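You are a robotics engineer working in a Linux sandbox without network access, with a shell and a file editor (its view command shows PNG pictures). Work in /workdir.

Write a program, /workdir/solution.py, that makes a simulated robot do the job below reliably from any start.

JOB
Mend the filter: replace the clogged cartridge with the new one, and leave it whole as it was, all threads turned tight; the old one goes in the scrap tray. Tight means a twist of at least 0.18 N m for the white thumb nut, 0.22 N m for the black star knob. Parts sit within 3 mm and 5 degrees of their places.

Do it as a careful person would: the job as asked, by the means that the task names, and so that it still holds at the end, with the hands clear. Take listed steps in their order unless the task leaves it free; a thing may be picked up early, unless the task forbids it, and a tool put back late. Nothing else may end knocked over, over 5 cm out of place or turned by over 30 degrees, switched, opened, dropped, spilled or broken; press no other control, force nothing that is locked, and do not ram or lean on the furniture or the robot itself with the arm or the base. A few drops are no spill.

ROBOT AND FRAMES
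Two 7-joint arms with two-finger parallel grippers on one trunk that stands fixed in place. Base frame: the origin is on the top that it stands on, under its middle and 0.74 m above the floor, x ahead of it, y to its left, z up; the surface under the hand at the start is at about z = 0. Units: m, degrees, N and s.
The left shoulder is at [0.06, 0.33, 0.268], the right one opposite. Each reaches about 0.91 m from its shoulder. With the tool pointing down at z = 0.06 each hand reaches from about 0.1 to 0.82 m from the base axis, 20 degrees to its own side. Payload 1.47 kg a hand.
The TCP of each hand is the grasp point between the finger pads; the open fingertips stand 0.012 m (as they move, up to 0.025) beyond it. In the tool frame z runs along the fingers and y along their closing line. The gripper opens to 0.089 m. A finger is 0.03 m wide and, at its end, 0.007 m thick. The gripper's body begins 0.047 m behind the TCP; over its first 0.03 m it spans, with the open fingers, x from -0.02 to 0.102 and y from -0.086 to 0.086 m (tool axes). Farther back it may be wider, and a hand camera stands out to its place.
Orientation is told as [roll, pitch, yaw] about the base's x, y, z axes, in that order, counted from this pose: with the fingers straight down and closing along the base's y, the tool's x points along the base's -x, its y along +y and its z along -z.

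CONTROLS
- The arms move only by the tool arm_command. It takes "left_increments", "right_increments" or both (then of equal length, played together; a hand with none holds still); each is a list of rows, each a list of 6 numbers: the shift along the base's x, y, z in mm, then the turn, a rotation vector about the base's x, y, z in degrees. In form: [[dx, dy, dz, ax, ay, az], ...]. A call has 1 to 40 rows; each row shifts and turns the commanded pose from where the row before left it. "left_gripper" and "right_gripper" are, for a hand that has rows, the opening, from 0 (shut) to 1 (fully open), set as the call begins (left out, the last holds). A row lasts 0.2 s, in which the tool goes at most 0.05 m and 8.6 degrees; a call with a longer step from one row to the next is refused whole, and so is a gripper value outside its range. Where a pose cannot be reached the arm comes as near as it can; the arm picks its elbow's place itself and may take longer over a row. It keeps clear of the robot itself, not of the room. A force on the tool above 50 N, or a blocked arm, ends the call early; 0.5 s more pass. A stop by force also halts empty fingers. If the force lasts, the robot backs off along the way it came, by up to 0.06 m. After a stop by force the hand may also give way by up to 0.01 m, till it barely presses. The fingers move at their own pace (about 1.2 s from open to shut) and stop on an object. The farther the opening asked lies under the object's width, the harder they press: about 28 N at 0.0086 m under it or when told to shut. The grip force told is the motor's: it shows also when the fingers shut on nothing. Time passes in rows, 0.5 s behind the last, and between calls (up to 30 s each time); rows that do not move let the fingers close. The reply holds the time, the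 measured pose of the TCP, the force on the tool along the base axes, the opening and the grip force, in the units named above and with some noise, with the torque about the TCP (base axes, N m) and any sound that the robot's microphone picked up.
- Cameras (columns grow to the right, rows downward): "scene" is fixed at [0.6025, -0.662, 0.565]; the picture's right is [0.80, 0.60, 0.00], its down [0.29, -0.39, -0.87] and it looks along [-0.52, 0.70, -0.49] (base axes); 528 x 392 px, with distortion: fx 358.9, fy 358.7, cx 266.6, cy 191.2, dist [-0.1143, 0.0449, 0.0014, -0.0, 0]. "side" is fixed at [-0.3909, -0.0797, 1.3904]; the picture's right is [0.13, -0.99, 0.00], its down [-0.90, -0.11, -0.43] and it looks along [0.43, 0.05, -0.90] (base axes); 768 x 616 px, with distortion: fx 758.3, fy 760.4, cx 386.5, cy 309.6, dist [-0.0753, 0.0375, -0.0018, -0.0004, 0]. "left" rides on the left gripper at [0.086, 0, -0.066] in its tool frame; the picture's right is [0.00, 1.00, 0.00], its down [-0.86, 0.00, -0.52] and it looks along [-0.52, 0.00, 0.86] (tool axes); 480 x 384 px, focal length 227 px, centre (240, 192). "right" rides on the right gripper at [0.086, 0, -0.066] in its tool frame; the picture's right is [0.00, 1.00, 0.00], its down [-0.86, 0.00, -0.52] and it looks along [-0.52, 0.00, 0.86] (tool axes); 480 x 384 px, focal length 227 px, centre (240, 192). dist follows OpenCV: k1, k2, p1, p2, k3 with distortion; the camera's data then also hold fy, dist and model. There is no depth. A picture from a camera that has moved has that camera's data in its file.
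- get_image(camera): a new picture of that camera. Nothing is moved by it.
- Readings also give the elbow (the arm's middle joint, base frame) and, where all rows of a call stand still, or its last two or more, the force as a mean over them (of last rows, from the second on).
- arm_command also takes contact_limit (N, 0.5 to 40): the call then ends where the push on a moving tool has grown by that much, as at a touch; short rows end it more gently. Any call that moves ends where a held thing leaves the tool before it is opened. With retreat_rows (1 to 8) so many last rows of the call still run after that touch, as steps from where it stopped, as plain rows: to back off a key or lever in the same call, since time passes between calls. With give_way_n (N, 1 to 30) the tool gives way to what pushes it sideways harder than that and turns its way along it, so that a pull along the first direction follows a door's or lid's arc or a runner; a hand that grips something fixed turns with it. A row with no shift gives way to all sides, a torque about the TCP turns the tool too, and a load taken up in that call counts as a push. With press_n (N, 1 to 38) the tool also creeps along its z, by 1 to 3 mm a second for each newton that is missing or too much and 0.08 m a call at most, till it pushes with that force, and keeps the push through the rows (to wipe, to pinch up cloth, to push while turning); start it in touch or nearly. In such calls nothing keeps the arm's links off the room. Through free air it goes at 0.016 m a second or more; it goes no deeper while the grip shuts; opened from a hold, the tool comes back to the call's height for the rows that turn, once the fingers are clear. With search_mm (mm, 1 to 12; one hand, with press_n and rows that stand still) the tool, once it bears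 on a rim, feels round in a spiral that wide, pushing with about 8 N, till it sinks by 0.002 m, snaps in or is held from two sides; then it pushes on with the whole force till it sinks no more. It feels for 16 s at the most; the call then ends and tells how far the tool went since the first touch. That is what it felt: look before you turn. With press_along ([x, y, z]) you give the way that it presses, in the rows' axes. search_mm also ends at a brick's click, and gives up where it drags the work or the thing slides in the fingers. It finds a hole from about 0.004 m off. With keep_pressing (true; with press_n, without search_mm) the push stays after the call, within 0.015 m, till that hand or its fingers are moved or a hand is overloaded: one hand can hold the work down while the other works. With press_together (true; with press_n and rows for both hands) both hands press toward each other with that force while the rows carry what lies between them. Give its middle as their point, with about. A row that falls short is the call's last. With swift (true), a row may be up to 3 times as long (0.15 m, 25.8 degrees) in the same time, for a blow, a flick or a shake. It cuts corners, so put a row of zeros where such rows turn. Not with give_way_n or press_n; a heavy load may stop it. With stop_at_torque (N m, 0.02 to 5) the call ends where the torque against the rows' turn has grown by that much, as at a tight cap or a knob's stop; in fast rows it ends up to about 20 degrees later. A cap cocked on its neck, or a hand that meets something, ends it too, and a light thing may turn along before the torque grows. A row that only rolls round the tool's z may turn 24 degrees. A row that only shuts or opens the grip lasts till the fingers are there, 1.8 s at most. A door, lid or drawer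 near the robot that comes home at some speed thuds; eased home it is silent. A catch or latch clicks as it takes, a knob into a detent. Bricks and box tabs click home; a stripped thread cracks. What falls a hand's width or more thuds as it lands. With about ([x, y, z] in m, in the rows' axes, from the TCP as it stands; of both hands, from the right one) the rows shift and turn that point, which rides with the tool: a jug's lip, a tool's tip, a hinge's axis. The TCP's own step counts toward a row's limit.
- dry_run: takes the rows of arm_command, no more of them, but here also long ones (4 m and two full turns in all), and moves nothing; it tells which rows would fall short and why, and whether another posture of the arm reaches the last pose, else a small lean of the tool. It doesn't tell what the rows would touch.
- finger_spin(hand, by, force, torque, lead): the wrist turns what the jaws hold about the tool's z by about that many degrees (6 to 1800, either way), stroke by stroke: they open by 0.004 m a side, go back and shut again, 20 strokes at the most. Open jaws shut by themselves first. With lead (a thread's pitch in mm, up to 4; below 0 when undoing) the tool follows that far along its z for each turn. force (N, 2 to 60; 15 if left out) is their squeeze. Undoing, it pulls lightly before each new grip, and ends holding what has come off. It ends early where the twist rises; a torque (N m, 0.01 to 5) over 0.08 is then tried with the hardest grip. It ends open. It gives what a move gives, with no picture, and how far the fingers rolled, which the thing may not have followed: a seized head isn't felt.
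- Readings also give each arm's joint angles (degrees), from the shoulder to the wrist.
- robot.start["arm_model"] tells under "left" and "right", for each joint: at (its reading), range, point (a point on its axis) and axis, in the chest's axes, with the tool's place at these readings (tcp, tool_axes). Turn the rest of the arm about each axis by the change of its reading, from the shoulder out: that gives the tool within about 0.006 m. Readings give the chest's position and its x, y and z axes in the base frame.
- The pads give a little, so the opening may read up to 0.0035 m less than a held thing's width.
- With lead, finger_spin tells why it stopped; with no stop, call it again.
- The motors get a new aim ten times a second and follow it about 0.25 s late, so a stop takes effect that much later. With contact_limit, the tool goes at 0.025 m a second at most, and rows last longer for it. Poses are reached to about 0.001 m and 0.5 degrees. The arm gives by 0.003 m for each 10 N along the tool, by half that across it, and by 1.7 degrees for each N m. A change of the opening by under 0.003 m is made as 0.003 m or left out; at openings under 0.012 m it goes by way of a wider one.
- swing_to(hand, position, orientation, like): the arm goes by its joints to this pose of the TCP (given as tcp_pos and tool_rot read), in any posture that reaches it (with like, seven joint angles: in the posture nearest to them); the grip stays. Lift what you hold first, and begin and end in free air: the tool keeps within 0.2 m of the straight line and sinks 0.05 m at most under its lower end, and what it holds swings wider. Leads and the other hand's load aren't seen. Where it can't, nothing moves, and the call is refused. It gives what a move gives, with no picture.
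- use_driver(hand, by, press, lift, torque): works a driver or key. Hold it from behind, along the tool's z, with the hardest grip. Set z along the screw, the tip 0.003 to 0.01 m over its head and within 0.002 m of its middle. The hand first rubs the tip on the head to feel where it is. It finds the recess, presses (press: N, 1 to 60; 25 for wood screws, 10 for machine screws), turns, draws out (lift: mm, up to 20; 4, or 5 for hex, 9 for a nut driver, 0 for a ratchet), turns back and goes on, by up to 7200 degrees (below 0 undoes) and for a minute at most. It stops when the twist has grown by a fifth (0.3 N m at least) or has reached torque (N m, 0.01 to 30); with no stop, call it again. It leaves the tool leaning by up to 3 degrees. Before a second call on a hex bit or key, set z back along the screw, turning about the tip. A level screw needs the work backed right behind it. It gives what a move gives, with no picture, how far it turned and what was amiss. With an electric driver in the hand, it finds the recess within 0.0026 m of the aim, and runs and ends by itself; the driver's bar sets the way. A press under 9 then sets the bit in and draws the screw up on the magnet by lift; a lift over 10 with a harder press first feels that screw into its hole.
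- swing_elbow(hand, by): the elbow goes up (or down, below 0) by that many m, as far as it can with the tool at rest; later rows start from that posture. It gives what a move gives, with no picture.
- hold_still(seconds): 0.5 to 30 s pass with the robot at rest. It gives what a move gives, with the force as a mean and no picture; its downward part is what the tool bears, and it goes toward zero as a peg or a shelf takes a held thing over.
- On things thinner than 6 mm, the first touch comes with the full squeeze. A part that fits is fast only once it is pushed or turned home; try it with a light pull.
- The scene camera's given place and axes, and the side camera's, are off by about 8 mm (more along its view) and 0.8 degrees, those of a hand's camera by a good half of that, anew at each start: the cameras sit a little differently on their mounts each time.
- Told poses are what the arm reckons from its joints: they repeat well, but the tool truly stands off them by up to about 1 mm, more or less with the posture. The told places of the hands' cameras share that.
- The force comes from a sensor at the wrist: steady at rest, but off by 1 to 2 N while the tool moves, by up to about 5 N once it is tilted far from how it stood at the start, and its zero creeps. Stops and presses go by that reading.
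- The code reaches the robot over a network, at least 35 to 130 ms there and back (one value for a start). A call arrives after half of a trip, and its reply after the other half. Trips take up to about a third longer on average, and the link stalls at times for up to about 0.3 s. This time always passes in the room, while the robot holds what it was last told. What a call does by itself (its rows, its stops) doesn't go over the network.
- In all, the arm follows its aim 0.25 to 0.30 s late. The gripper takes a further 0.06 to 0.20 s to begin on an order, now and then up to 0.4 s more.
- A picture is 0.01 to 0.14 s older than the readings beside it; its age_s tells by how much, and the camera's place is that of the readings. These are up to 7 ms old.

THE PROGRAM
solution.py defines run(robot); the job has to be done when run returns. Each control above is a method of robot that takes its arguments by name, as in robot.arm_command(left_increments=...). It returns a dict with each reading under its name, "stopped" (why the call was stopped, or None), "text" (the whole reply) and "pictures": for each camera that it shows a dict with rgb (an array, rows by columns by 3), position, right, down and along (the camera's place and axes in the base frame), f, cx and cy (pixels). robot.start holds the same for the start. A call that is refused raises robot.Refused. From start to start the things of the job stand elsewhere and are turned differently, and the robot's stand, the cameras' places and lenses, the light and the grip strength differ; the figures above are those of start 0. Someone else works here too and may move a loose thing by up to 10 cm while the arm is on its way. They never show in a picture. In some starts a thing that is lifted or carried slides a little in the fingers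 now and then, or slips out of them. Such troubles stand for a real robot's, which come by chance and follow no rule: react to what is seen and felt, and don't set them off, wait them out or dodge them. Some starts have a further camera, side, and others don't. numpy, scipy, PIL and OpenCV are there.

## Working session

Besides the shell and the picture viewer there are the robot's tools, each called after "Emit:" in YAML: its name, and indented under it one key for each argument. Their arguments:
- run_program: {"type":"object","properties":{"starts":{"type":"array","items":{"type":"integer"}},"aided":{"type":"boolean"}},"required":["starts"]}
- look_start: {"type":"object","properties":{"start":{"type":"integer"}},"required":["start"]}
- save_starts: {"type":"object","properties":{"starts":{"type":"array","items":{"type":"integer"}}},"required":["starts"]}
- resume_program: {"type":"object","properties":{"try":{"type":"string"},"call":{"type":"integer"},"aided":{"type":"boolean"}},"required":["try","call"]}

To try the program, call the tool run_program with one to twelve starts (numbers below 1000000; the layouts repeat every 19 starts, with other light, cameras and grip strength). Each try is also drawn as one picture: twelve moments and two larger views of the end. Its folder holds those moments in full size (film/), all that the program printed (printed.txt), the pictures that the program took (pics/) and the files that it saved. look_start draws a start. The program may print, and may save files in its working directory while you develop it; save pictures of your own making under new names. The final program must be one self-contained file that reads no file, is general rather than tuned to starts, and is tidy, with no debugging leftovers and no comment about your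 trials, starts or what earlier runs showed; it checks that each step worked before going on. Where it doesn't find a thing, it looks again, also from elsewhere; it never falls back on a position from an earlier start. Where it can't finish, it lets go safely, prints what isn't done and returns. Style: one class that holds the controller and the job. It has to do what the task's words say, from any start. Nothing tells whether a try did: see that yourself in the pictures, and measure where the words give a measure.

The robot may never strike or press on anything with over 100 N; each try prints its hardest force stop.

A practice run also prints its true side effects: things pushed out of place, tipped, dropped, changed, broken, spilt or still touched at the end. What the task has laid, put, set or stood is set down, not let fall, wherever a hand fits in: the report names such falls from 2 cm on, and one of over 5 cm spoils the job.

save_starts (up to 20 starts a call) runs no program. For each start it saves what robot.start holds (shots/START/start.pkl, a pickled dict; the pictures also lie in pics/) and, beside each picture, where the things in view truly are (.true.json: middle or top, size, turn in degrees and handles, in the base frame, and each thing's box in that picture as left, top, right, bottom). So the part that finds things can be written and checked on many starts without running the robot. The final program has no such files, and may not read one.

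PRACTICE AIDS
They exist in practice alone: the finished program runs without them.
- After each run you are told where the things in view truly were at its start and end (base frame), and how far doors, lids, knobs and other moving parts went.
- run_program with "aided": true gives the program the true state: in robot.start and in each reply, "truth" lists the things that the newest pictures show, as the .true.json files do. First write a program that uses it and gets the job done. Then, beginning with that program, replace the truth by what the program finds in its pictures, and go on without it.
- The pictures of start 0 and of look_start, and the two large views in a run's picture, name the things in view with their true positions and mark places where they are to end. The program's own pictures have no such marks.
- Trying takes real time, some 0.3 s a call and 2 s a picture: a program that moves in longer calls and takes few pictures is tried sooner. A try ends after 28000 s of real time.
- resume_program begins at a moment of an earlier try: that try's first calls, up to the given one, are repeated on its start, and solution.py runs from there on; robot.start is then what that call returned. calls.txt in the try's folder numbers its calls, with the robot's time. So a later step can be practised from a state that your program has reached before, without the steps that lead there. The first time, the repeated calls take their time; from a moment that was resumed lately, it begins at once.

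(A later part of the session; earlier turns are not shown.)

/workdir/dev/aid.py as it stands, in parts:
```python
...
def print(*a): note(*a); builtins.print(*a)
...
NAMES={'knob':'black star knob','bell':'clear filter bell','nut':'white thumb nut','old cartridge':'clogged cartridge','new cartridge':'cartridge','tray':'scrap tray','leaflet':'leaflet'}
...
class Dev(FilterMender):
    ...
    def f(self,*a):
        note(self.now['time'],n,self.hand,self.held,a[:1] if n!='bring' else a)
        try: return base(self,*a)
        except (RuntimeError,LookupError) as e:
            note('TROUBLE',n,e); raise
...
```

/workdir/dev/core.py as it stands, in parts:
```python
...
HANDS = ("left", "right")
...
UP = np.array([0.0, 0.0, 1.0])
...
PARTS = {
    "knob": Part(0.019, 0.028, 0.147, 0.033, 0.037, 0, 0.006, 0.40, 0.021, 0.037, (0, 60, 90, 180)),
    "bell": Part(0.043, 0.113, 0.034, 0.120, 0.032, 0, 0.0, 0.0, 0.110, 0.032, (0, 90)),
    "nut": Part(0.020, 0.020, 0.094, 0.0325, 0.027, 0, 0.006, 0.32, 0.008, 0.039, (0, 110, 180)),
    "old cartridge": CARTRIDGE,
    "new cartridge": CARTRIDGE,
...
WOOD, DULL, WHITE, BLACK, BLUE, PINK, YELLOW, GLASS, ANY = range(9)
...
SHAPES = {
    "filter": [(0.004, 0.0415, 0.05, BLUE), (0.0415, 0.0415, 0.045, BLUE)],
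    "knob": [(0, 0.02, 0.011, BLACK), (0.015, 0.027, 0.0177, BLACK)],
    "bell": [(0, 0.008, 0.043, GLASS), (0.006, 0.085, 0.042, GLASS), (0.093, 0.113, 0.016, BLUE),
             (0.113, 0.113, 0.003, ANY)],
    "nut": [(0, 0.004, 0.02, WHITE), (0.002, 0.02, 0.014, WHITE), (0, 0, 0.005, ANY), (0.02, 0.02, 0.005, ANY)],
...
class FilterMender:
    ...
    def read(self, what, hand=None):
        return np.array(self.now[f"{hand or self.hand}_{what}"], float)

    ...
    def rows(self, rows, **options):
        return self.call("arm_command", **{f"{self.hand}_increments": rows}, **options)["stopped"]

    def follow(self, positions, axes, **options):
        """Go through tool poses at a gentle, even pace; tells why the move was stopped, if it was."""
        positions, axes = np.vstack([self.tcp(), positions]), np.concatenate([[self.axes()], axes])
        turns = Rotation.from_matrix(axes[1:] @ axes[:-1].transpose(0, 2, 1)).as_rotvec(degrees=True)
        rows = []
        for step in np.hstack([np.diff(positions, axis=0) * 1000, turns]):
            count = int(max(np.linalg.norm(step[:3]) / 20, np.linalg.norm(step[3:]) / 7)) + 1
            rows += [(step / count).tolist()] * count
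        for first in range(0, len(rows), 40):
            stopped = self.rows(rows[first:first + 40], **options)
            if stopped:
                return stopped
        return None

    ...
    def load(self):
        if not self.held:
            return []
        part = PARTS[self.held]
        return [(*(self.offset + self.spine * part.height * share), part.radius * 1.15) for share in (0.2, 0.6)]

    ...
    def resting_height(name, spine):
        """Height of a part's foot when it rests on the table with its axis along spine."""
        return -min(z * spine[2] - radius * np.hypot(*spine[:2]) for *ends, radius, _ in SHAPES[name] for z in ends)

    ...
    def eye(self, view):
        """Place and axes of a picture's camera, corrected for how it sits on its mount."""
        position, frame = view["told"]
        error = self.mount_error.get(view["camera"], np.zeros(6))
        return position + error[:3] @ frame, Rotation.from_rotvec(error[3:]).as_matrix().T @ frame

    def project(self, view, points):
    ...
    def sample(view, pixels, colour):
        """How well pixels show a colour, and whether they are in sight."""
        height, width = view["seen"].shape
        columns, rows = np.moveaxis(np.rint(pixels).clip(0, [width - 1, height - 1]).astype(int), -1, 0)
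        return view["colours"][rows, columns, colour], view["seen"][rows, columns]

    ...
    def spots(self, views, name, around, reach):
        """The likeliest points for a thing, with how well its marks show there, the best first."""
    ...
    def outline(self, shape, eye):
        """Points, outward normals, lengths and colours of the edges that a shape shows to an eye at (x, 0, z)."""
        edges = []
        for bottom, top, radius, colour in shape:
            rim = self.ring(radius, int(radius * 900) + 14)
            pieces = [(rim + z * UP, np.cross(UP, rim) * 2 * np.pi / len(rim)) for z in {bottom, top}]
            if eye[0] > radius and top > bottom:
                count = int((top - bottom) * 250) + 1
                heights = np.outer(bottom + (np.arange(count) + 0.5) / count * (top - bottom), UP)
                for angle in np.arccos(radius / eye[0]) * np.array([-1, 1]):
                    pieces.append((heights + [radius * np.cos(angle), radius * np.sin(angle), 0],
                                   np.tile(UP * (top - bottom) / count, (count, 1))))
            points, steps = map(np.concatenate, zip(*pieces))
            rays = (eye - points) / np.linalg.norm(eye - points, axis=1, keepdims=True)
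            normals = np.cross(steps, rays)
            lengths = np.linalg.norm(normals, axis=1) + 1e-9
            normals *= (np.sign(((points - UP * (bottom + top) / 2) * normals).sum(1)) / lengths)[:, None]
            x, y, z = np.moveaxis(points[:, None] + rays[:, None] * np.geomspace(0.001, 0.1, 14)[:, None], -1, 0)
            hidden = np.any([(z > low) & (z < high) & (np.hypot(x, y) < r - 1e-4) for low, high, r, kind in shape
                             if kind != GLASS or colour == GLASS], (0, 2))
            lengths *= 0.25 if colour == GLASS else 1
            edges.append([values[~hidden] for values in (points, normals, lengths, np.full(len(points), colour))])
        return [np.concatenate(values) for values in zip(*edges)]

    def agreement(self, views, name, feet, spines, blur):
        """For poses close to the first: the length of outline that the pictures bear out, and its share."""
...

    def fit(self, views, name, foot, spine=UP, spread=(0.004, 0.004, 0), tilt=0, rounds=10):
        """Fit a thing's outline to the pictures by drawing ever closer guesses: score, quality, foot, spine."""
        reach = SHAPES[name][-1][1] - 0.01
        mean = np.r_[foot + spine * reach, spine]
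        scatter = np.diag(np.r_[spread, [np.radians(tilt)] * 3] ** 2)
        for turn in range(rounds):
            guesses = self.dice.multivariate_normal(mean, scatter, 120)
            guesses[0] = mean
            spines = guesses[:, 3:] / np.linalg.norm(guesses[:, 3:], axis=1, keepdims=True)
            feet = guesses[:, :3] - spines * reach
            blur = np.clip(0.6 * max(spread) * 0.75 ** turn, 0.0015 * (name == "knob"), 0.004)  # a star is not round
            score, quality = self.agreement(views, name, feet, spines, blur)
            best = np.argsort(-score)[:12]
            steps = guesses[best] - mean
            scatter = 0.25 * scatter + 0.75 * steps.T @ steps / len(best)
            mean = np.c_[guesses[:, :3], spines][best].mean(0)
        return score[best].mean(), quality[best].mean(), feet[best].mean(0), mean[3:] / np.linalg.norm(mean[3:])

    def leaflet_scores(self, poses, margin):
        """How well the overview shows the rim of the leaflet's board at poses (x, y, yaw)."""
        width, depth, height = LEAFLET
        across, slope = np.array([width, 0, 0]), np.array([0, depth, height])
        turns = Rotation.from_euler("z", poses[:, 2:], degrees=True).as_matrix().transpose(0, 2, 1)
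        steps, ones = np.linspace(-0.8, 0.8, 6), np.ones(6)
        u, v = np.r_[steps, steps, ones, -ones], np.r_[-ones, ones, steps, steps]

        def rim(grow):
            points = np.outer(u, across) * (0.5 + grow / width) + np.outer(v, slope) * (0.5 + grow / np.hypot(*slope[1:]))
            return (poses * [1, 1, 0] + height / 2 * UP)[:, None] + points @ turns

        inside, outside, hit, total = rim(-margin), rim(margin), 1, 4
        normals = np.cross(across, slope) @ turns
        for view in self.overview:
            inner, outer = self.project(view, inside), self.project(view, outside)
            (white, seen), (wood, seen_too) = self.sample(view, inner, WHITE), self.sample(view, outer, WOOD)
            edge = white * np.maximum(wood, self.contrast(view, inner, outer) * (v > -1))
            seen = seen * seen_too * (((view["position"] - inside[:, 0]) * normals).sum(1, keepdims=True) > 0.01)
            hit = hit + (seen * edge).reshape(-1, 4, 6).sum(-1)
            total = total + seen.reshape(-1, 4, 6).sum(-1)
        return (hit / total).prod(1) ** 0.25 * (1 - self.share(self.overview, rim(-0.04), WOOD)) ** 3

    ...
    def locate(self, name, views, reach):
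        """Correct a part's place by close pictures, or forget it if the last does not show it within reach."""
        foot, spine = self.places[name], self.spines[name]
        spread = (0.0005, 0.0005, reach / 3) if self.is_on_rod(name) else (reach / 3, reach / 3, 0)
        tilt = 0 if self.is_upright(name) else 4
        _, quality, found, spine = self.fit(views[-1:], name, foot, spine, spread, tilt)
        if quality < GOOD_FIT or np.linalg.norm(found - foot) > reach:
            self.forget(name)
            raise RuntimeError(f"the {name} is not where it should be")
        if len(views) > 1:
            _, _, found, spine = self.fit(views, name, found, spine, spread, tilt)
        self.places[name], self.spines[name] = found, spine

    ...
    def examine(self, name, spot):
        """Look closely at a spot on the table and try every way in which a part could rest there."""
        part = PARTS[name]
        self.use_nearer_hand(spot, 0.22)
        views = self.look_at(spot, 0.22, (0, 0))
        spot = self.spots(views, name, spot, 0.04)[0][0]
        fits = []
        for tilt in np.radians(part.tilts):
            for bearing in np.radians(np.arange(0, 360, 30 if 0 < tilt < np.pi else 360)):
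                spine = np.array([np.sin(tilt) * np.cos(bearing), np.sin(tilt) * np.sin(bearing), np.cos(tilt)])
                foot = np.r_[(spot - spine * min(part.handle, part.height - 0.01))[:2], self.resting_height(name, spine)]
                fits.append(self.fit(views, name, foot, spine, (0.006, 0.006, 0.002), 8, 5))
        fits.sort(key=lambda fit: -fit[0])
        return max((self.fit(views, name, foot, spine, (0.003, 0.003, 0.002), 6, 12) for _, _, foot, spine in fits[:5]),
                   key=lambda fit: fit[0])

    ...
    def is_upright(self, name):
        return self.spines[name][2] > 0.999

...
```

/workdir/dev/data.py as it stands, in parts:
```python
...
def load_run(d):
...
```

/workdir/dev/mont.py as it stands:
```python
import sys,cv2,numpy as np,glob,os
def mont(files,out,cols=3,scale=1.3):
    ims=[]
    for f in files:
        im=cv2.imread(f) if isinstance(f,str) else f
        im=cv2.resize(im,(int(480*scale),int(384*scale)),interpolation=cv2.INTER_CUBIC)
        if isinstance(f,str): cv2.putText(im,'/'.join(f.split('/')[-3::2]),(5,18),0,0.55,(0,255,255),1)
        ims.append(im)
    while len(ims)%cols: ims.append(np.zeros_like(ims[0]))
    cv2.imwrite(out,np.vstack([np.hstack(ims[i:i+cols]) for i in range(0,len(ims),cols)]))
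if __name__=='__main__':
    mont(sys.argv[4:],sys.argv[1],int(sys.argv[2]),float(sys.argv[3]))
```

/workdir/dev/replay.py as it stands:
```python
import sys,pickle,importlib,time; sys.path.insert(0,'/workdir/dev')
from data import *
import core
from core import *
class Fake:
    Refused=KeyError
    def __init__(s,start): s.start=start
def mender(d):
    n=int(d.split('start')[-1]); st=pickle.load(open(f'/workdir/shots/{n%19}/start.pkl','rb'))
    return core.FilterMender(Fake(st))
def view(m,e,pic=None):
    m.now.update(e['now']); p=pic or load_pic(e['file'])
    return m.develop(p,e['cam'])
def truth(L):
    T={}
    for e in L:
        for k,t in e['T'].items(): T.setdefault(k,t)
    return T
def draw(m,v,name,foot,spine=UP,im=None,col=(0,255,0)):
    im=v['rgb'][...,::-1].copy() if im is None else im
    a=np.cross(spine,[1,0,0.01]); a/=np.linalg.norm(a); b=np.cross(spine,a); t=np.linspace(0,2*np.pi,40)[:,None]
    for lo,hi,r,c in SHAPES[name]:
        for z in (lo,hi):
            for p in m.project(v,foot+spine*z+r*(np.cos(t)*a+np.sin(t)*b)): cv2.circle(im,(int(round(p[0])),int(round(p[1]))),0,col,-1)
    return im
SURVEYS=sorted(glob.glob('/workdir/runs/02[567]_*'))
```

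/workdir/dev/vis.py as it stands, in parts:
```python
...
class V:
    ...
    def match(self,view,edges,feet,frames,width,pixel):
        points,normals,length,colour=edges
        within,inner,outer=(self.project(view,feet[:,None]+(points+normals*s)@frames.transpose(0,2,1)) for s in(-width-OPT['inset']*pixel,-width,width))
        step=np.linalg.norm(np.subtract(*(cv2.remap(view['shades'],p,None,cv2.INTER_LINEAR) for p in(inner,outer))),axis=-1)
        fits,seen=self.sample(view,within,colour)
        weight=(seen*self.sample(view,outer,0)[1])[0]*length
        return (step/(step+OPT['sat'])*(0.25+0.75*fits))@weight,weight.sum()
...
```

```bash
cd /workdir; f(){ grep -v "sight\|spots\|in hand\|leaflet (" runs/$1/notes.txt | cut -c1-200; }; f 028_start3 | tail -32 | head -16; echo; f 028_start9 | head -30; echo;  f 028_start0 | grep -v joints; echo; f 028_start12 | grep -v joints | sed -n '14,60p'
```

```text
616.0 mount left new cartridge ()
TROUBLE mount there is no free way for the arm
616.0 back_off left new cartridge ()
618.1 set_down left new cartridge (array([0.12  , 0.1447, 0.    ]),)
TROUBLE set_down there is no free way for the arm
618.1 back_off left new cartridge ()
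618.1 set_down left new cartridge (array([0.095 , 0.1447, 0.    ]),)
TROUBLE set_down there is no free way for the arm
618.1 back_off left new cartridge ()
618.1 set_down left new cartridge (array([0.12  , 0.1447, 0.    ]),)
TROUBLE set_down there is no free way for the arm
618.1 back_off left new cartridge ()
618.1 set_down left new cartridge (array([0.095 , 0.1447, 0.    ]),)
TROUBLE set_down there is no free way for the arm
618.1 back_off left new cartridge ()
618.1 set_down left new cartridge (array([0.12  , 0.1447, 0.    ]),)

0.0 survey left None ()
48.2 get_bearings left None ()
60.1 take_off left None ('knob',)
    264.1 spin it has come off its th 0.1922
    273.4 elbow [ 36.1  -4.   28.6 122.2   1.9  61.1  -6.3]
273.4 set_down left knob (array([0.172, 0.072, 0.   ]),)
    283.9 joints [ 36.3 -23.9  34.7 164.8  22.6  37.3  30.3]
    289.6 locate knob [0.5] err [-1.  -0.2  0. ] tilt 0 0
289.6 take_off left None ('bell',)
309.7 set_down left bell (array([ 0.097, -0.153,  0.   ]),)
TROUBLE set_down the arm did not get there: None
321.2 back_off left bell ()
321.2 set_down left bell (array([ 0.097, -0.153,  0.   ]),)
TROUBLE set_down the arm did not get there: None
328.1 back_off left bell ()
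328.1 set_down left bell (array([ 0.097, -0.153,  0.   ]),)
TROUBLE set_down the arm did not get there: None
333.8 back_off left bell ()
333.8 set_down left bell (array([ 0.097, -0.153,  0.   ]),)
TROUBLE set_down the arm did not get there: None
353.4 back_off left bell ()
353.4 set_down left bell (array([ 0.222, -0.253,  0.   ]),)
TROUBLE set_down there is no free way for the arm
353.4 back_off left bell ()
353.4 set_down left bell (array([ 0.222, -0.253,  0.   ]),)
TROUBLE set_down there is no free way for the arm
353.4 back_off left bell ()
353.4 set_down left bell (array([ 0.247, -0.253,  0.   ]),)
TROUBLE set_down there is no free way for the arm
353.4 back_off left bell ()

0.0 survey left None ()
47.8 get_bearings left None ()
59.5 take_off left None ('knob',)
    248.7 spin it has come off its th 0.1931
    254.2 elbow [-28.1 -67.5  65.6 126.8  57.3  94.8 175.1]
254.2 set_down left knob (array([ 0.2698, -0.2051,  0.    ]),)
    275.1 locate knob [0.5] err [-0.3  1.4  0. ] tilt 0 0
275.1 take_off left None ('bell',)
293.9 set_down left bell (array([0.3948, 0.17  , 0.    ]),)
    298.7 CALL FAILED arm_command the bell slipped out of the fingers stopped in row 16 (left hand): the held thing left the tool; the commanded pose is now the measured one [0.3957 0.1693 0.256 ] thu
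TROUBLE set_down the bell slipped out of the fingers
298.7 back_off left None ()
300.5 search left None ('bell',)
    314.5 examine bell [0.3816 0.1428 0.103 ] [218.06   0.46] [0.3832 0.1397 0.0001] [-0.0055  0.005   1.    ] {'name': 'clear filter bell', 'centre': [0.383, 0.14, 0.057], 'size': [0.086, 0.086, 0.11
    314.5 FOUND bell [0.3826 0.1403 0.    ] [0. 0. 1.] err [-0.4  0.3 -0.5] tilt 0 0
314.5 take_off left None ('nut',)
    512.5 spin it has come off its th 0.1366
    520.2 elbow [-27.4 -68.5  65.1 127.8  58.2  94.5 175.3]
520.2 set_down left nut (array([0.2198, 0.1201, 0.    ]),)
    544.7 locate nut [0.42] err [-0.9  0.5 -0. ] tilt 0 0
544.7 take_off left None ('old cartridge',)
569.5 scrap left old cartridge ()
576.4 set_down left old cartridge (array([0.2449, 0.3096, 0.004 ]),)
    586.0 locate old cartridge [0.63] err [-1.1 -0.6 -0. ] tilt 0 0
586.0 pick_up left None ('new cartridge',)
    594.6 locate new cartridge [0.42] err [-1.4  0.4  0. ] tilt 0 0
    599.5 locate new cartridge [0.42, 0.42] err [-1.6  0.7  0. ] tilt 0 0
607.8 mount left new cartridge ()
    607.8 SLID before new cartridge [ 2.2  0.4 -1. ] 0
    613.7 SLID after new cartridge [ 2.1  0.2 -1.4] 1
    613.7 SLID mount new cartridge [ 2.1  0.2 -1.4] 1
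    626.2 locate new cartridge [0.57] err [-0.   0.1  1.2] tilt 0 0
626.2 pick_up left None ('nut',)
    632.1 locate nut [0.44] err [-0.9  0.8 -0. ] tilt 0 0
    634.5 locate nut [0.43, 0.45] err [-0.7  0.5 -0. ] tilt 0 0
639.7 mount left nut ()
    641.5 CALL FAILED arm_command the nut slipped out of the fingers stopped in row 5 (left hand): the held thing left the tool; the commanded pose is now the measured one [0.223  0.1153 0.1343] thud
TROUBLE mount the nut slipped out of the fingers
641.5 back_off left None ()
643.2 search left None ('nut',)
    659.1 examine nut [0.2215 0.1175 0.012 ] [197.43   0.47] [0.2202 0.1179 0.0006] [-0.0186 -0.001   0.9998] {'name': 'white thumb nut', 'centre': [0.22, 0.118, 0.01], 'size': [0.04, 0.04, 0.02], 'ya
    659.1 FOUND nut [0.22   0.1179 0.    ] [0. 0. 1.] err [ 0.  -0.1  0. ] tilt 0 0
659.1 pick_up left None ('nut',)
    667.3 locate nut [0.45] err [-0.9  0.3 -0. ] tilt 0 0
    669.8 locate nut [0.44, 0.45] err [-0.8  0.2 -0. ] tilt 0 0
674.9 mount left nut ()
    846.2 spin the twist at the wrist 0.1258
    852.0 elbow [ 39.  -16.3  24.9 131.1   7.5  63.8 -10.3]
852.0 pick_up left None ('bell',)
    856.0 locate bell [0.41] err [-0.2 -0.7 -0.5] tilt 0 0
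    861.5 locate bell [0.41, 0.42] err [-0.3 -0.6 -0.5] tilt 0 0
868.3 mount left bell ()
    886.3 locate bell [0.45] err [ 0.1  0.4 -0.2] tilt 0 0
    888.2 elbow [ 47.7 -15.4  16.9 131.2   5.   63.5  -8.1]
888.2 pick_up left None ('knob',)
    892.3 locate knob [0.5] err [0.1 0.3 0. ] tilt 0 0
    897.0 locate knob [0.47, 0.5] err [0.  0.6 0. ] tilt 0 0
904.9 mount left knob ()
    1081.8 spin the twist at the wrist 0.1801
    1086.2 elbow [ 36.4 -16.4  27.2 130.7   8.2  64.4 -11. ]
1086.2 back_off left None ()
END 1089.3 67 [('cartridge', [0.22, -0.031, 0.064], 0), ('clear filter bell', [0.22, -0.031, 0.091], 0), ('white thumb nut', [0.22, -0.03, 0.104], 0), ('black star knob', [0.22, -0.031, 0.202], 0), ('

    498.6 spin it has come off its th 0.1395
    506.5 elbow [-27.9 -68.9  64.9 127.6  58.4  95.4 175.3]
506.5 set_down left nut (array([0.2198, 0.1203, 0.    ]),)
    506.5 SLID before nut [ 0.  -0.5  2.6] 1
    529.8 locate nut [0.46] err [ 0.8  1.6 -0. ] tilt 0 0
529.8 take_off left None ('old cartridge',)
555.4 scrap left old cartridge ()
562.1 set_down left old cartridge (array([0.2478, 0.3055, 0.004 ]),)
    571.2 locate old cartridge [0.62] err [-2.8  0.4 -0. ] tilt 0 0
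571.2 pick_up left None ('new cartridge',)
    577.8 locate new cartridge [0.39] err [-0.4 -1.2  0. ] tilt 0 0
    582.8 locate new cartridge [0.38, 0.37] err [-0.9 -1.7  0. ] tilt 0 0
588.9 mount left new cartridge ()
    599.5 SLID after new cartridge [ 2.5  0.2 -0.2] 0
    599.5 SLID mount new cartridge [ 2.5  0.2 -0.2] 0
    612.6 locate new cartridge [0.56] err [-0.3  0.1  1.8] tilt 0 0
612.6 pick_up left None ('nut',)
    619.5 locate nut [0.47] err [ 0.4  1.4 -0. ] tilt 0 0
    624.6 locate nut [0.47, 0.48] err [ 0.2  1.3 -0. ] tilt 0 0
630.2 mount left nut ()
    804.4 spin the twist at the wrist 0.1271
    810.7 elbow [ 38.  -16.4  25.8 130.9   7.8  64.2 -10.3]
810.7 pick_up left None ('bell',)
    814.5 locate bell [0.43] err [-0.5  0.2 -0.5] tilt 0 0
    820.3 locate bell [0.43, 0.44] err [-0.5  0.2 -0.5] tilt 0 0
828.4 mount left bell ()
    846.3 locate bell [0.43] err [-0.5  1.1 -1.4] tilt 0 0
    848.5 elbow [ 46.7 -15.4  17.9 131.    5.4  63.7  -8.6]
848.5 pick_up left None ('knob',)
    852.3 locate knob [0.51] err [-0.8  0.2  0. ] tilt 0 0
    857.4 locate knob [0.03] [0.346, 0.059, 0.014] 0
TROUBLE pick_up the knob is not where it should be
857.4 back_off left None ()
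859.2 search left None ('knob',)
    878.0 examine knob [0.3494 0.0582 0.016 ] [130.18   0.47] [0.3334 0.0557 0.0048] [0.6077 0.1801 0.7735] {'name': 'black star knob', 'centre': [0.346, 0.059, 0.014], 'size': [0.038, 0.038, 0.028], 
    878.0 FOUND knob [0.3334 0.0557 0.0048] [0.6077 0.1801 0.7735] err [-4.1 -0.8  1.6] tilt 39 0
878.0 pick_up left None ('knob',)
    885.2 locate knob [0.48] err [-2.5 -1.8  1.4] tilt 33 0
    888.6 locate knob [0.55, 0.53] err [-4.3  0.4  1.7] tilt 43 0
895.7 set_down left knob (array([0.3698, 0.0952, 0.0012]),)
    895.7 SLID before knob [4.9 1.2 1.3] 0
    906.5 SLID after knob [ 4.5  0.  -1.8] 39
912.3 search left None ('knob',)
    931.8 examine knob [0.3736 0.0911 0.016 ] [143.49   0.51] [0.3746 0.1049 0.0059] [-0.1775 -0.6474  0.7412] {'name': 'black star knob', 'centre': [0.372, 0.095, 0.017], 'size': [0.038, 0.038, 0.028
    931.8 FOUND knob [0.3746 0.1049 0.0059] [-0.1775 -0.6474  0.7412] err [ 0.1  0.8 -0.7] tilt 42 58
931.8 pick_up left None ('knob',)
    937.9 locate knob [0.57] err [-0.4  0.6 -0.8] tilt 38 58
```

```bash
cd /workdir/dev; cat > t1.py <<'E'
from replay import *
from mont import mont
ims=[]
for d,ts,name in (('028_start1',(623.2,628.1),'nut'),('028_start4',(906.1,910.3),'knob'),('028_start12',(852.3,857.4),'knob')):
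    d='/workdir/runs/'+d; L=load_run(d); m=mender(d)
    for e in L:
        if any(abs(e['now']['time']-t)<0.06 for t in ts):
            m.mount_error={h:np.array(x) for h,x in e['mount'].items()}
            v=view(m,e); t=e['T'][NAMES[name]]; foot=np.array(t['centre'])*[1,1,0]
            print(e['file'][-14:],v.get('age_s'),[np.round(m.fit([v],name,foot,spread=(s,s,0))[1],2) for s in (.001,.002,.002,.002,.006)])
            im=draw(m,v,name,foot); im[v['seen']==0]//=2; ims.append(im)
mont(ims,'../v/a.png',3,1)
E
python3 t1.py
```

```text
/179_right.png 0.034 [np.float64(0.41), np.float64(0.41), np.float64(0.41), np.float64(0.41), np.float64(0.41)]
/184_right.png 0.022 [np.float64(0.46), np.float64(0.46), np.float64(0.46), np.float64(0.46), np.float64(0.46)]
/242_right.png 0.053 [np.float64(0.49), np.float64(0.49), np.float64(0.49), np.float64(0.49), np.float64(0.49)]
/246_right.png 0.034 [np.float64(0.34), np.float64(0.34), np.float64(0.34), np.float64(0.36), np.float64(0.34)]
s/237_left.png 0.085 [np.float64(0.51), np.float64(0.51), np.float64(0.51), np.float64(0.51), np.float64(0.51)]
s/243_left.png 0.101 [np.float64(0.44), np.float64(0.44), np.float64(0.44), np.float64(0.44), np.float64(0.44)]
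```

View /workdir/v/a.png

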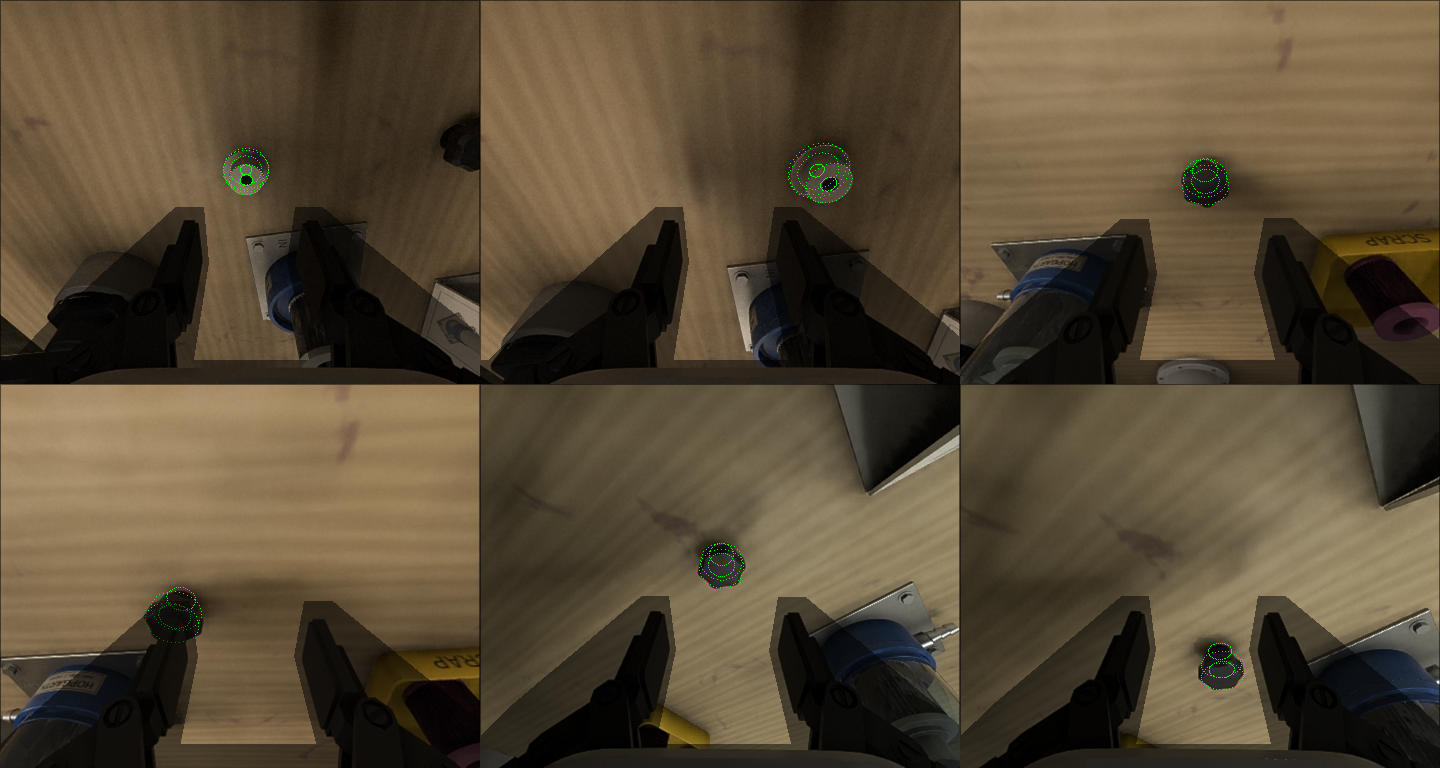

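```bash
cd /workdir/dev; cat > t1.py <<'E'
from replay import *
from mont import mont
ims=[];name='knob'
d='/workdir/runs/028_start4'; L=load_run(d); m=mender(d)
for e in L:
    t=e['T'].get(NAMES[name])
    if e['now']['time']>912 and t and e['cam'] in HANDS and not e['held']:
        m.mount_error={h:np.array(x) for h,x in e['mount'].items()}
        v=view(m,e); c=np.array(t['centre']); dist=np.linalg.norm(v['position']-c)
        if 0.2<dist<0.3:
            x,y=m.project(v,c).round().astype(int); im=cv2.getRectSubPix(v['rgb'][...,::-1].copy(),(64,64),(float(x),float(y)))
            im=cv2.resize((255*(im/255.)**0.7).astype(np.uint8),(240,240),interpolation=cv2.INTER_CUBIC); cv2.putText(im,f"{t['tilt']} {dist:.2f}",(3,15),0,.5,(0,255,0)); ims.append(im); last=t
print(last)
ims=ims[:18]
while len(ims)%6: ims.append(ims[0]*0)
cv2.imwrite('../v/a.png',np.vstack([np.hstack(ims[i:i+6]) for i in range(0,len(ims),6)]))
E
python3 t1.py
```

```text
{'name': 'black star knob', 'centre': [0.217, 0.137, 0.019], 'size': [0.038, 0.038, 0.028], 'yaw': -87.0, 'tilt': 90, 'foot_top_z': [-0.008, 0.046]}
```

View /workdir/v/a.png

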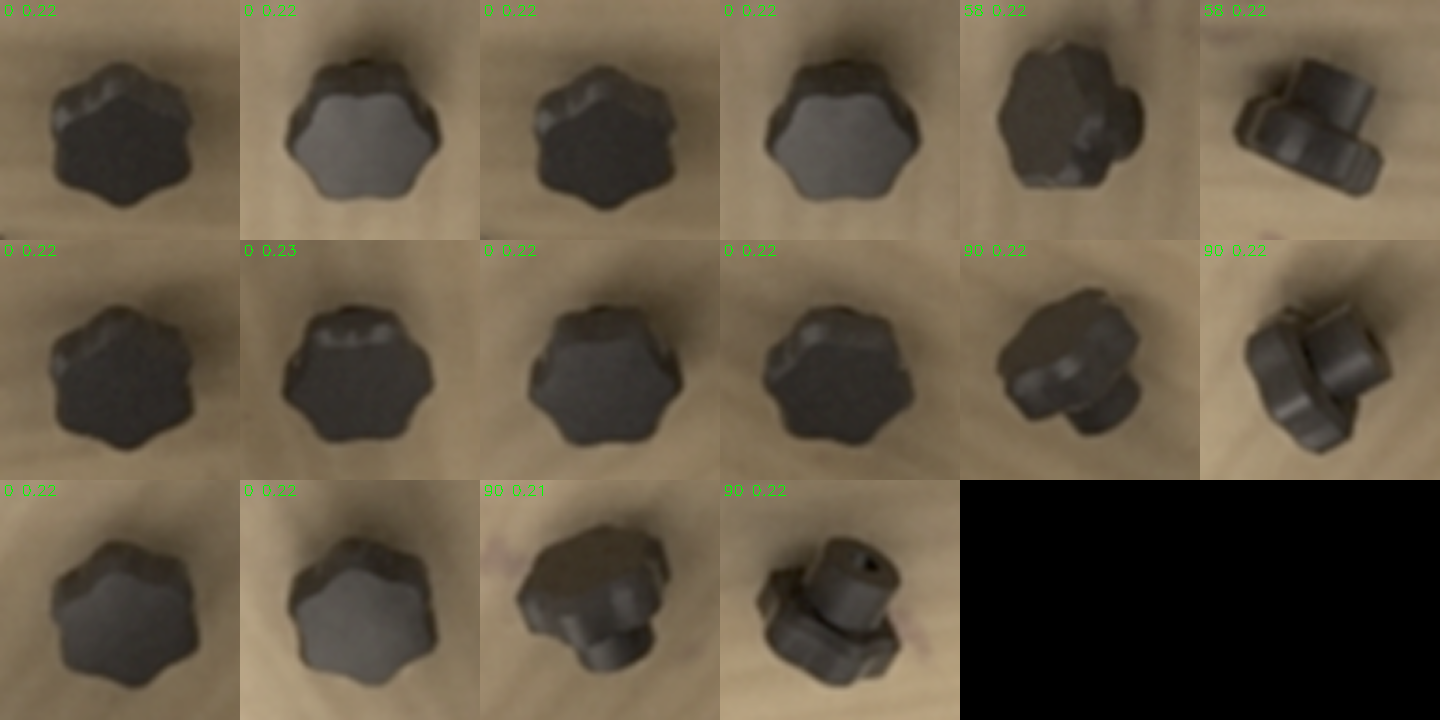

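```bash
cd /workdir; python3 - <<'E'
s=open('dev/core.py').read()
def rep(a,b,n=1):
    global s
    assert s.count(a)==n,(a,s.count(a)); s=s.replace(a,b)
a=s.index("    def fit(self"); b=s.index("    def leaflet_scores(")
s=s[:a]+'''    def fit(self, views, name, foot, spine=UP, spread=(0.004, 0.004, 0), rounds=10):
        """Fit a thing's outline to the pictures by drawing ever closer guesses: score, quality, foot, spine.

        The thing is shifted by about spread, and turned about the vertical.
        """
        reach = SHAPES[name][-1][1] - 0.01
        mean, scatter = np.r_[foot + spine * reach, 0], np.diag(np.r_[spread, max(spread) * 30] ** 2)
        for turn in range(rounds):
            guesses = self.dice.multivariate_normal(mean, scatter, 120)
            guesses[0] = mean
            spines = Rotation.from_euler("z", guesses[:, 3:]).apply(spine)
            feet = guesses[:, :3] - spines * reach
            blur = np.clip(0.6 * max(spread) * 0.75 ** turn, 0.0015 * (name == "knob"), 0.004)  # a star is not round
            score, quality = self.agreement(views, name, feet, spines, blur)
            best = np.argsort(-score)[:12]
            steps = guesses[best] - mean
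            scatter = 0.25 * scatter + 0.75 * steps.T @ steps / len(best)
            mean = guesses[best].mean(0)
        spine = Rotation.from_euler("z", mean[3]).apply(spine)
        return score[best].mean(), quality[best].mean(), mean[:3] - spine * reach, spine

'''+s[b:]
rep("""        tilt = 0 if self.is_upright(name) else 4
""","")
rep("spine, spread, tilt)","spine, spread)",2)
rep("(0.006, 0.006, 0.002), 8, 5))","(0.006, 0.006, 0.002), 5))")
rep("(0.003, 0.003, 0.002), 6, 12)","(0.003, 0.003, 0.002), 12)")
rep("(0, 60, 90, 180)","(0, 58, 90, 180)")
open('dev/core.py','w').write(s)
E
cd dev; cat > t_exam.py <<'E'
from replay import *
import re
def cases(runs):
    for d in runs:
        L=load_run(d); m=mender(d)
        for l in open(d+'/notes.txt'):
            g=re.match(r'\s+([\d.]+) examine (knob|nut|bell|old cartridge|new cartridge) \[(.*?)\]',l)
            if not g: continue
            t=float(g[1]); name=g[2]; spot=np.array(g[3].split(),float)
            es=[e for e in L if e['now']['time']<=t+.01 and e['cam'] in HANDS][-NV:]
            m.mount_error={h:np.array(x) for h,x in es[-1]['mount'].items()}
            T=[e['T'][NAMES[name]] for e in L if e['now']['time']<=t+.01 and NAMES[name] in e['T']][-1]
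            yield m,[view(m,e) for e in es],name,spot,T,d[-11:]+' '+g[1]
NV=2
if __name__=='__main__':
  for m,views,name,spot,T,tag in cases(sorted(glob.glob('/workdir/runs/'+sys.argv[1]))):
    part=PARTS[name]; spot = m.spots(views, name, spot, 0.04)[0][0]; out=[]
    for tilt in np.radians(part.tilts):
        fits=[]
        for bearing in np.radians(np.arange(0, 360, 30 if 0 < tilt < np.pi else 360)):
            spine = np.array([np.sin(tilt) * np.cos(bearing), np.sin(tilt) * np.sin(bearing), np.cos(tilt)])
            foot = np.r_[(spot - spine * min(part.handle, part.height - 0.01))[:2], m.resting_height(name, spine)]
            fits.append(m.fit(views, name, foot, spine, (0.006, 0.006, 0), 5))
        b=max(fits,key=lambda f:f[0]); b=m.fit(views,name,b[2],b[3],(.003,.003,0.0),10)
        out.append((round(np.degrees(tilt)),round(b[0]),round(float(b[1]),2)))
    print(tag,name,'true',T['tilt'],round(np.linalg.norm((spot-T['centre'])[:2])*1000),out)
E
python3 t_exam.py '028_*'
```

```text
/028_start0 314.5 bell true 0 2 [(0, 217, 0.46), (90, 17, 0.18)]
/028_start0 659.1 nut true 0 1 [(0, 194, 0.47), (110, 62, 0.27), (180, 75, 0.29)]
/028_start1 654.2 nut true 0 119 [(0, 39, 0.21), (110, 68, 0.31), (180, 38, 0.22)]
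/028_start1 666.2 nut true 0 258 [(0, -5, 0.14), (110, 13, 0.17), (180, 6, 0.15)]
028_start12 878.0 knob true 0 4 [(0, 120, 0.43), (58, 121, 0.43), (90, 76, 0.33), (180, 52, 0.26)]
028_start12 931.8 knob true 58 1 [(0, 135, 0.47), (58, 144, 0.48), (90, 93, 0.37), (180, 66, 0.29)]
028_start12 988.7 knob true 0 3 [(0, 144, 0.5), (58, 144, 0.48), (90, 85, 0.35), (180, 69, 0.3)]
028_start12 1049.0 knob true 0 4 [(0, 147, 0.5), (58, 146, 0.49), (90, 90, 0.36), (180, 70, 0.3)]
028_start12 1079.0 knob true 0 4 [(0, 145, 0.49), (58, 147, 0.49), (90, 88, 0.36), (180, 71, 0.3)]
028_start12 1110.9 knob true 0 1 [(0, 121, 0.44), (58, 99, 0.38), (90, 76, 0.33), (180, 50, 0.26)]
/028_start4 928.6 knob true 0 4 [(0, 139, 0.47), (58, 141, 0.47), (90, 87, 0.35), (180, 59, 0.27)]
/028_start4 955.9 knob true 0 4 [(0, 140, 0.48), (58, 144, 0.47), (90, 88, 0.35), (180, 60, 0.28)]
/028_start4 1038.2 knob true 58 1 [(0, 83, 0.34), (58, 95, 0.4), (90, 71, 0.31), (180, 57, 0.27)]
/028_start4 1105.5 knob true 0 4 [(0, 149, 0.49), (58, 147, 0.49), (90, 87, 0.36), (180, 63, 0.28)]
/028_start4 1137.1 knob true 0 5 [(0, 139, 0.47), (58, 146, 0.48), (90, 85, 0.34), (180, 63, 0.28)]
/028_start4 1190.8 knob true 90 4 [(0, 83, 0.34), (58, 88, 0.35), (90, 91, 0.36), (180, 56, 0.27)]
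/028_start4 1251.9 knob true 0 4 [(0, 131, 0.46), (58, 143, 0.47), (90, 85, 0.34), (180, 64, 0.28)]
/028_start4 1328.5 knob true 90 2 [(0, 89, 0.35), (58, 86, 0.34), (90, 92, 0.35), (180, 48, 0.25)]
```

```bash
cd /workdir; python3 - <<'E'
s=open('dev/core.py').read()
def rep(a,b,n=1):
    global s
    assert s.count(a)==n,(a,s.count(a)); s=s.replace(a,b)
rep("""            x, y, z = np.moveaxis(points[:, None] + rays[:, None] * np.geomspace(0.001, 0.1, 14)[:, None], -1, 0)
""","""            depths = np.geomspace(0.001, 0.1, 14)
            if colour == BLACK:  # black on black shows no edge
                depths = np.r_[depths, -depths]
            x, y, z = np.moveaxis(points[:, None] + rays[:, None] * depths[:, None], -1, 0)
""")
open('dev/core.py','w').write(s)
E
cd dev; python3 t_exam.py '028_*' | grep knob
```

```text
028_start12 878.0 knob true 0 4 [(0, 103, 0.46), (58, 95, 0.46), (90, 69, 0.38), (180, 39, 0.29)]
028_start12 931.8 knob true 58 1 [(0, 118, 0.52), (58, 115, 0.53), (90, 87, 0.45), (180, 61, 0.37)]
028_start12 988.7 knob true 0 3 [(0, 123, 0.54), (58, 116, 0.53), (90, 81, 0.43), (180, 51, 0.33)]
028_start12 1049.0 knob true 0 4 [(0, 125, 0.53), (58, 116, 0.53), (90, 84, 0.44), (180, 52, 0.34)]
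028_start12 1079.0 knob true 0 4 [(0, 126, 0.54), (58, 118, 0.55), (90, 81, 0.43), (180, 55, 0.35)]
028_start12 1110.9 knob true 0 1 [(0, 103, 0.46), (58, 87, 0.44), (90, 70, 0.38), (180, 37, 0.28)]
/028_start4 928.6 knob true 0 4 [(0, 115, 0.51), (58, 111, 0.51), (90, 82, 0.42), (180, 46, 0.31)]
/028_start4 955.9 knob true 0 4 [(0, 116, 0.51), (58, 113, 0.52), (90, 83, 0.43), (180, 48, 0.31)]
/028_start4 1038.2 knob true 58 1 [(0, 73, 0.37), (58, 88, 0.44), (90, 65, 0.36), (180, 46, 0.31)]
/028_start4 1105.5 knob true 0 4 [(0, 124, 0.53), (58, 117, 0.53), (90, 85, 0.44), (180, 50, 0.32)]
/028_start4 1137.1 knob true 0 5 [(0, 116, 0.51), (58, 118, 0.53), (90, 80, 0.42), (180, 51, 0.33)]
/028_start4 1190.8 knob true 90 4 [(0, 72, 0.36), (58, 73, 0.39), (90, 82, 0.42), (180, 45, 0.3)]
/028_start4 1251.9 knob true 0 4 [(0, 114, 0.5), (58, 117, 0.52), (90, 74, 0.4), (180, 51, 0.32)]
/028_start4 1328.5 knob true 90 2 [(0, 80, 0.4), (58, 74, 0.38), (90, 78, 0.4), (180, 35, 0.27)]
```

```bash
cd /workdir/dev; cat > t_bias.py <<'E'
from replay import *
import pickle
from multiprocessing import Pool
def one(d):
    L=load_run(d); m=mender(d); rows=[]
    rod=np.r_[truth(L)['black star knob']['centre'][:2],0]
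    for e in L:
        if e['cam'] not in HANDS or e['held']: continue
        m.mount_error={h:np.array(x) for h,x in L[-1]['mount'].items()}
        v=None
        items=[(n,np.array(e['T'][NAMES[n]]['centre'])-PARTS[n].height/2*UP) for n in PARTS if NAMES[n] in e['T'] and e['T'][NAMES[n]]['tilt']==0]
        bell=any(n=='bell' and np.linalg.norm((f-rod)[:2])<.01 for n,f in items) or 'clear filter bell' not in e['T'] and e['now']['time']<300
        for n,f in items+[('filter',rod)]:
            on=np.linalg.norm((f-rod)[:2])<.01
            if on and bell and n in('nut','old cartridge','new cartridge'): continue
            if n=='bell': f[2]=.034 if on else 0
            v=v or view(m,e); c=f+(SHAPES[n][-1][1]-.01)*UP; px=m.project(v,c); dist=np.linalg.norm(v['position']-c)
            if dist>.33 or not(60<px[0]<420 and 50<px[1]<270) or not m.sample(v,px,0)[1]: continue
            _,q,foot,_=m.fit([v],n,f,spread=[.002]*3,rounds=14)
            if q<(.22 if n=='filter' else .35): continue
            (position, frame), (tp, tf) = m.eye(v), v["told"]
            seen=frame@(foot+c-f-position); known=tf@(c-tp)
            rows.append(dict(d=d,cam=e['cam'],n=n+('+' if n=='filter' and bell else ''),on=on,q=q,seen=seen,known=known,tf=tf,t=e['now']['time'],est=m.mount_error[e['cam']]))
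    return rows
if __name__=='__main__':
    R=sum(Pool(2).map(one,sorted(glob.glob('/workdir/runs/'+sys.argv[1]))),[])
    pickle.dump(R,open('bias.pkl','wb')); print(len(R))
E
cat > t_bias2.py <<'E'
from replay import *
R=pickle.load(open('bias.pkl','rb'))
cams=sorted({(r['d'],r['cam']) for r in R}); names=sorted({r['n'] for r in R})
N=len(cams)*9+len(names)*2; A=[];b=[]
for r in R:
    s=r['seen']; u=s/np.linalg.norm(s); ex=np.cross([0,1,0],u); ex/=np.linalg.norm(ex); ey=np.cross(u,ex); B=np.array([ex,ey,u])
    a=np.zeros((3,N)); i=cams.index((r['d'],r['cam']))*9; j=len(cams)*9+names.index(r['n'])*2
    a[:,i:i+6]=np.c_[np.eye(3),np.cross(np.eye(3),s).T]; a[:,i+6:i+9]=r['tf']
    a[:,j]=-r['tf'][:,2]; a[:,j+1]=-s
    W=B/np.array([.0005,.0005,.004])[:,None]; A.append(W@a); b.append(W@(r['known']-s)); r['B']=B;r['a']=a
w=1/np.r_[np.tile([.004]*3+[.008]*3+[.0007]*3,len(cams)),np.tile([.003,.05],len(names))]
A0=np.vstack(A);b0=np.concatenate(b); k=np.ones(len(b0))
for _ in range(5):
    x=np.linalg.lstsq(np.vstack([A0*k[:,None],np.diag(w)]),np.r_[b0*k,0*w],rcond=None)[0]; res=A0@x-b0; k=1/np.sqrt(1+(res/2)**2)
np.set_printoptions(precision=1)
for i,c in enumerate(cams):
    rs=[r for r in R if (r['d'],r['cam'])==c]; print(c[0][-11:],c[1],len(rs),x[i*9:i*9+9]*1000,'est',rs[0]['est']*1000)
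res=res.reshape(-1,3)*[.5,.5,4]
for j,n in enumerate(names):
    k=[i for i,r in enumerate(R) if r['n']==n]; print(n,len(k),'dz mm, far %',x[len(cams)*9+2*j:][:2]*[1000,100],'res sd',res[k].std(0),'q',np.percentile([R[i]['q'] for i in k],[5,50]).round(2).tolist())
E
OMP_NUM_THREADS=1 python3 t_bias.py '028_*'; python3 t_bias2.py
```

```text
240
/028_start0 left 45 [-7.2  2.  -2.6  1.2  1.9 -0.3 -0.1 -0.   0. ] est [-6.5  3.1 -2.   4.4 -0.4  1.2]
/028_start1 right 37 [-5.4  2.8 -4.2 10.8  1.  -1.6  0.  -1.1  0.6] est [-4.7  3.8 -4.3 10.  -1.8 -1.2]
028_start12 left 57 [ -2.4  -0.6 -10.3   1.2  -2.4  -9.    0.   -0.3  -0.2] est [-2.3  0.6 -9.4  5.5 -1.9 -4.7]
/028_start3 left 24 [ 0.9  1.7 -5.3  0.6  7.5  1.8 -0.5 -0.1 -0.4] est [ 2.2  3.  -6.   6.5  2.8  2.3]
/028_start4 right 64 [-1.3 -3.9 -2.7  1.2 -9.2  1.3  0.5  0.6  0.2] est [-2.3 -2.4 -2.9  3.8 -4.4  2.7]
/028_start9 left 13 [ 4.   1.   0.5 -7.9  1.5 -5.5  0.3  0.  -0.2] est [ 4.1  3.   1.6  0.5  0.7 -0.7]
bell 34 dz mm, far % [-0.4 -0.3] res sd [0.3 0.3 1.5] q [0.39, 0.45]
filter 14 dz mm, far % [ 0.8 -0.2] res sd [0.3 0.4 1.3] q [0.39, 0.44]
filter+ 42 dz mm, far % [ 0. -0.] res sd [0.3 0.9 3.1] q [0.23, 0.29]
knob 84 dz mm, far % [-0.4 -0.5] res sd [0.4 0.4 2.3] q [0.44, 0.52]
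new cartridge 25 dz mm, far % [0.3 0.4] res sd [0.3 0.3 1.7] q [0.39, 0.45]
nut 25 dz mm, far % [0.5 0.1] res sd [0.3 0.3 1.2] q [0.41, 0.45]
old cartridge 16 dz mm, far % [0.1 0.1] res sd [0.3 0.3 0.9] q [0.5, 0.63]
```

```bash
cd /workdir/dev; cat > t1.py <<'E'
from t_exam import *
ims=[]
for m,views,name,spot,T,tag in cases(['/workdir/runs/028_start12','/workdir/runs/028_start4']):
    if not any(k in tag for k in('931.8','1251.9','1328.5')): continue
    part=PARTS[name]; spot = m.spots(views, name, spot, 0.04)[0][0]; row=[]
    for tilt in np.radians(part.tilts[:3]):
        fits=[]
        for bearing in np.radians(np.arange(0, 360, 30 if 0 < tilt < np.pi else 360)):
            spine = np.array([np.sin(tilt) * np.cos(bearing), np.sin(tilt) * np.sin(bearing), np.cos(tilt)])
            foot = np.r_[(spot - spine * min(part.handle, part.height - 0.01))[:2], m.resting_height(name, spine)]
            fits.append(m.fit(views, name, foot, spine, (0.006, 0.006, 0.002), 5))
        b=max(fits,key=lambda f:f[0]); b=m.fit(views,name,b[2],b[3],(.003,.003,0.002),10)
        for v in views:
            x,y=m.project(v,np.array(T['centre'])).round().astype(int)
            im=cv2.resize((255*(v['rgb'][y-30:y+30,x-30:x+30,::-1]/255.)**0.7).astype(np.uint8),(240,240),interpolation=cv2.INTER_CUBIC)
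            s=m.eye(v)[0]-b[2]; h=s@b[3]; a=np.linalg.norm(s-h*b[3]); o=(s-h*b[3])/a
            P=m.outline(SHAPES[name],np.array([a,0,h]))[0]
            for p in m.project(v,b[2]+P@np.array([o,np.cross(b[3],o),b[3]])): cv2.circle(im,(int((p[0]-x+30.5)*4),int((p[1]-y+30.5)*4)),1,(0,255,0),-1)
            cv2.putText(im,f"T{T['tilt']} h{np.degrees(tilt):.0f} {b[0]:.0f} dz{(b[2][2]-m.resting_height(name,b[3]))*1000:.1f}",(3,15),0,.5,(0,255,255)); row.append(im)
    ims.append(np.hstack(row))
cv2.imwrite('../v/a.png',np.vstack(ims))
E
python3 t1.py
```

```text
(no output)
```

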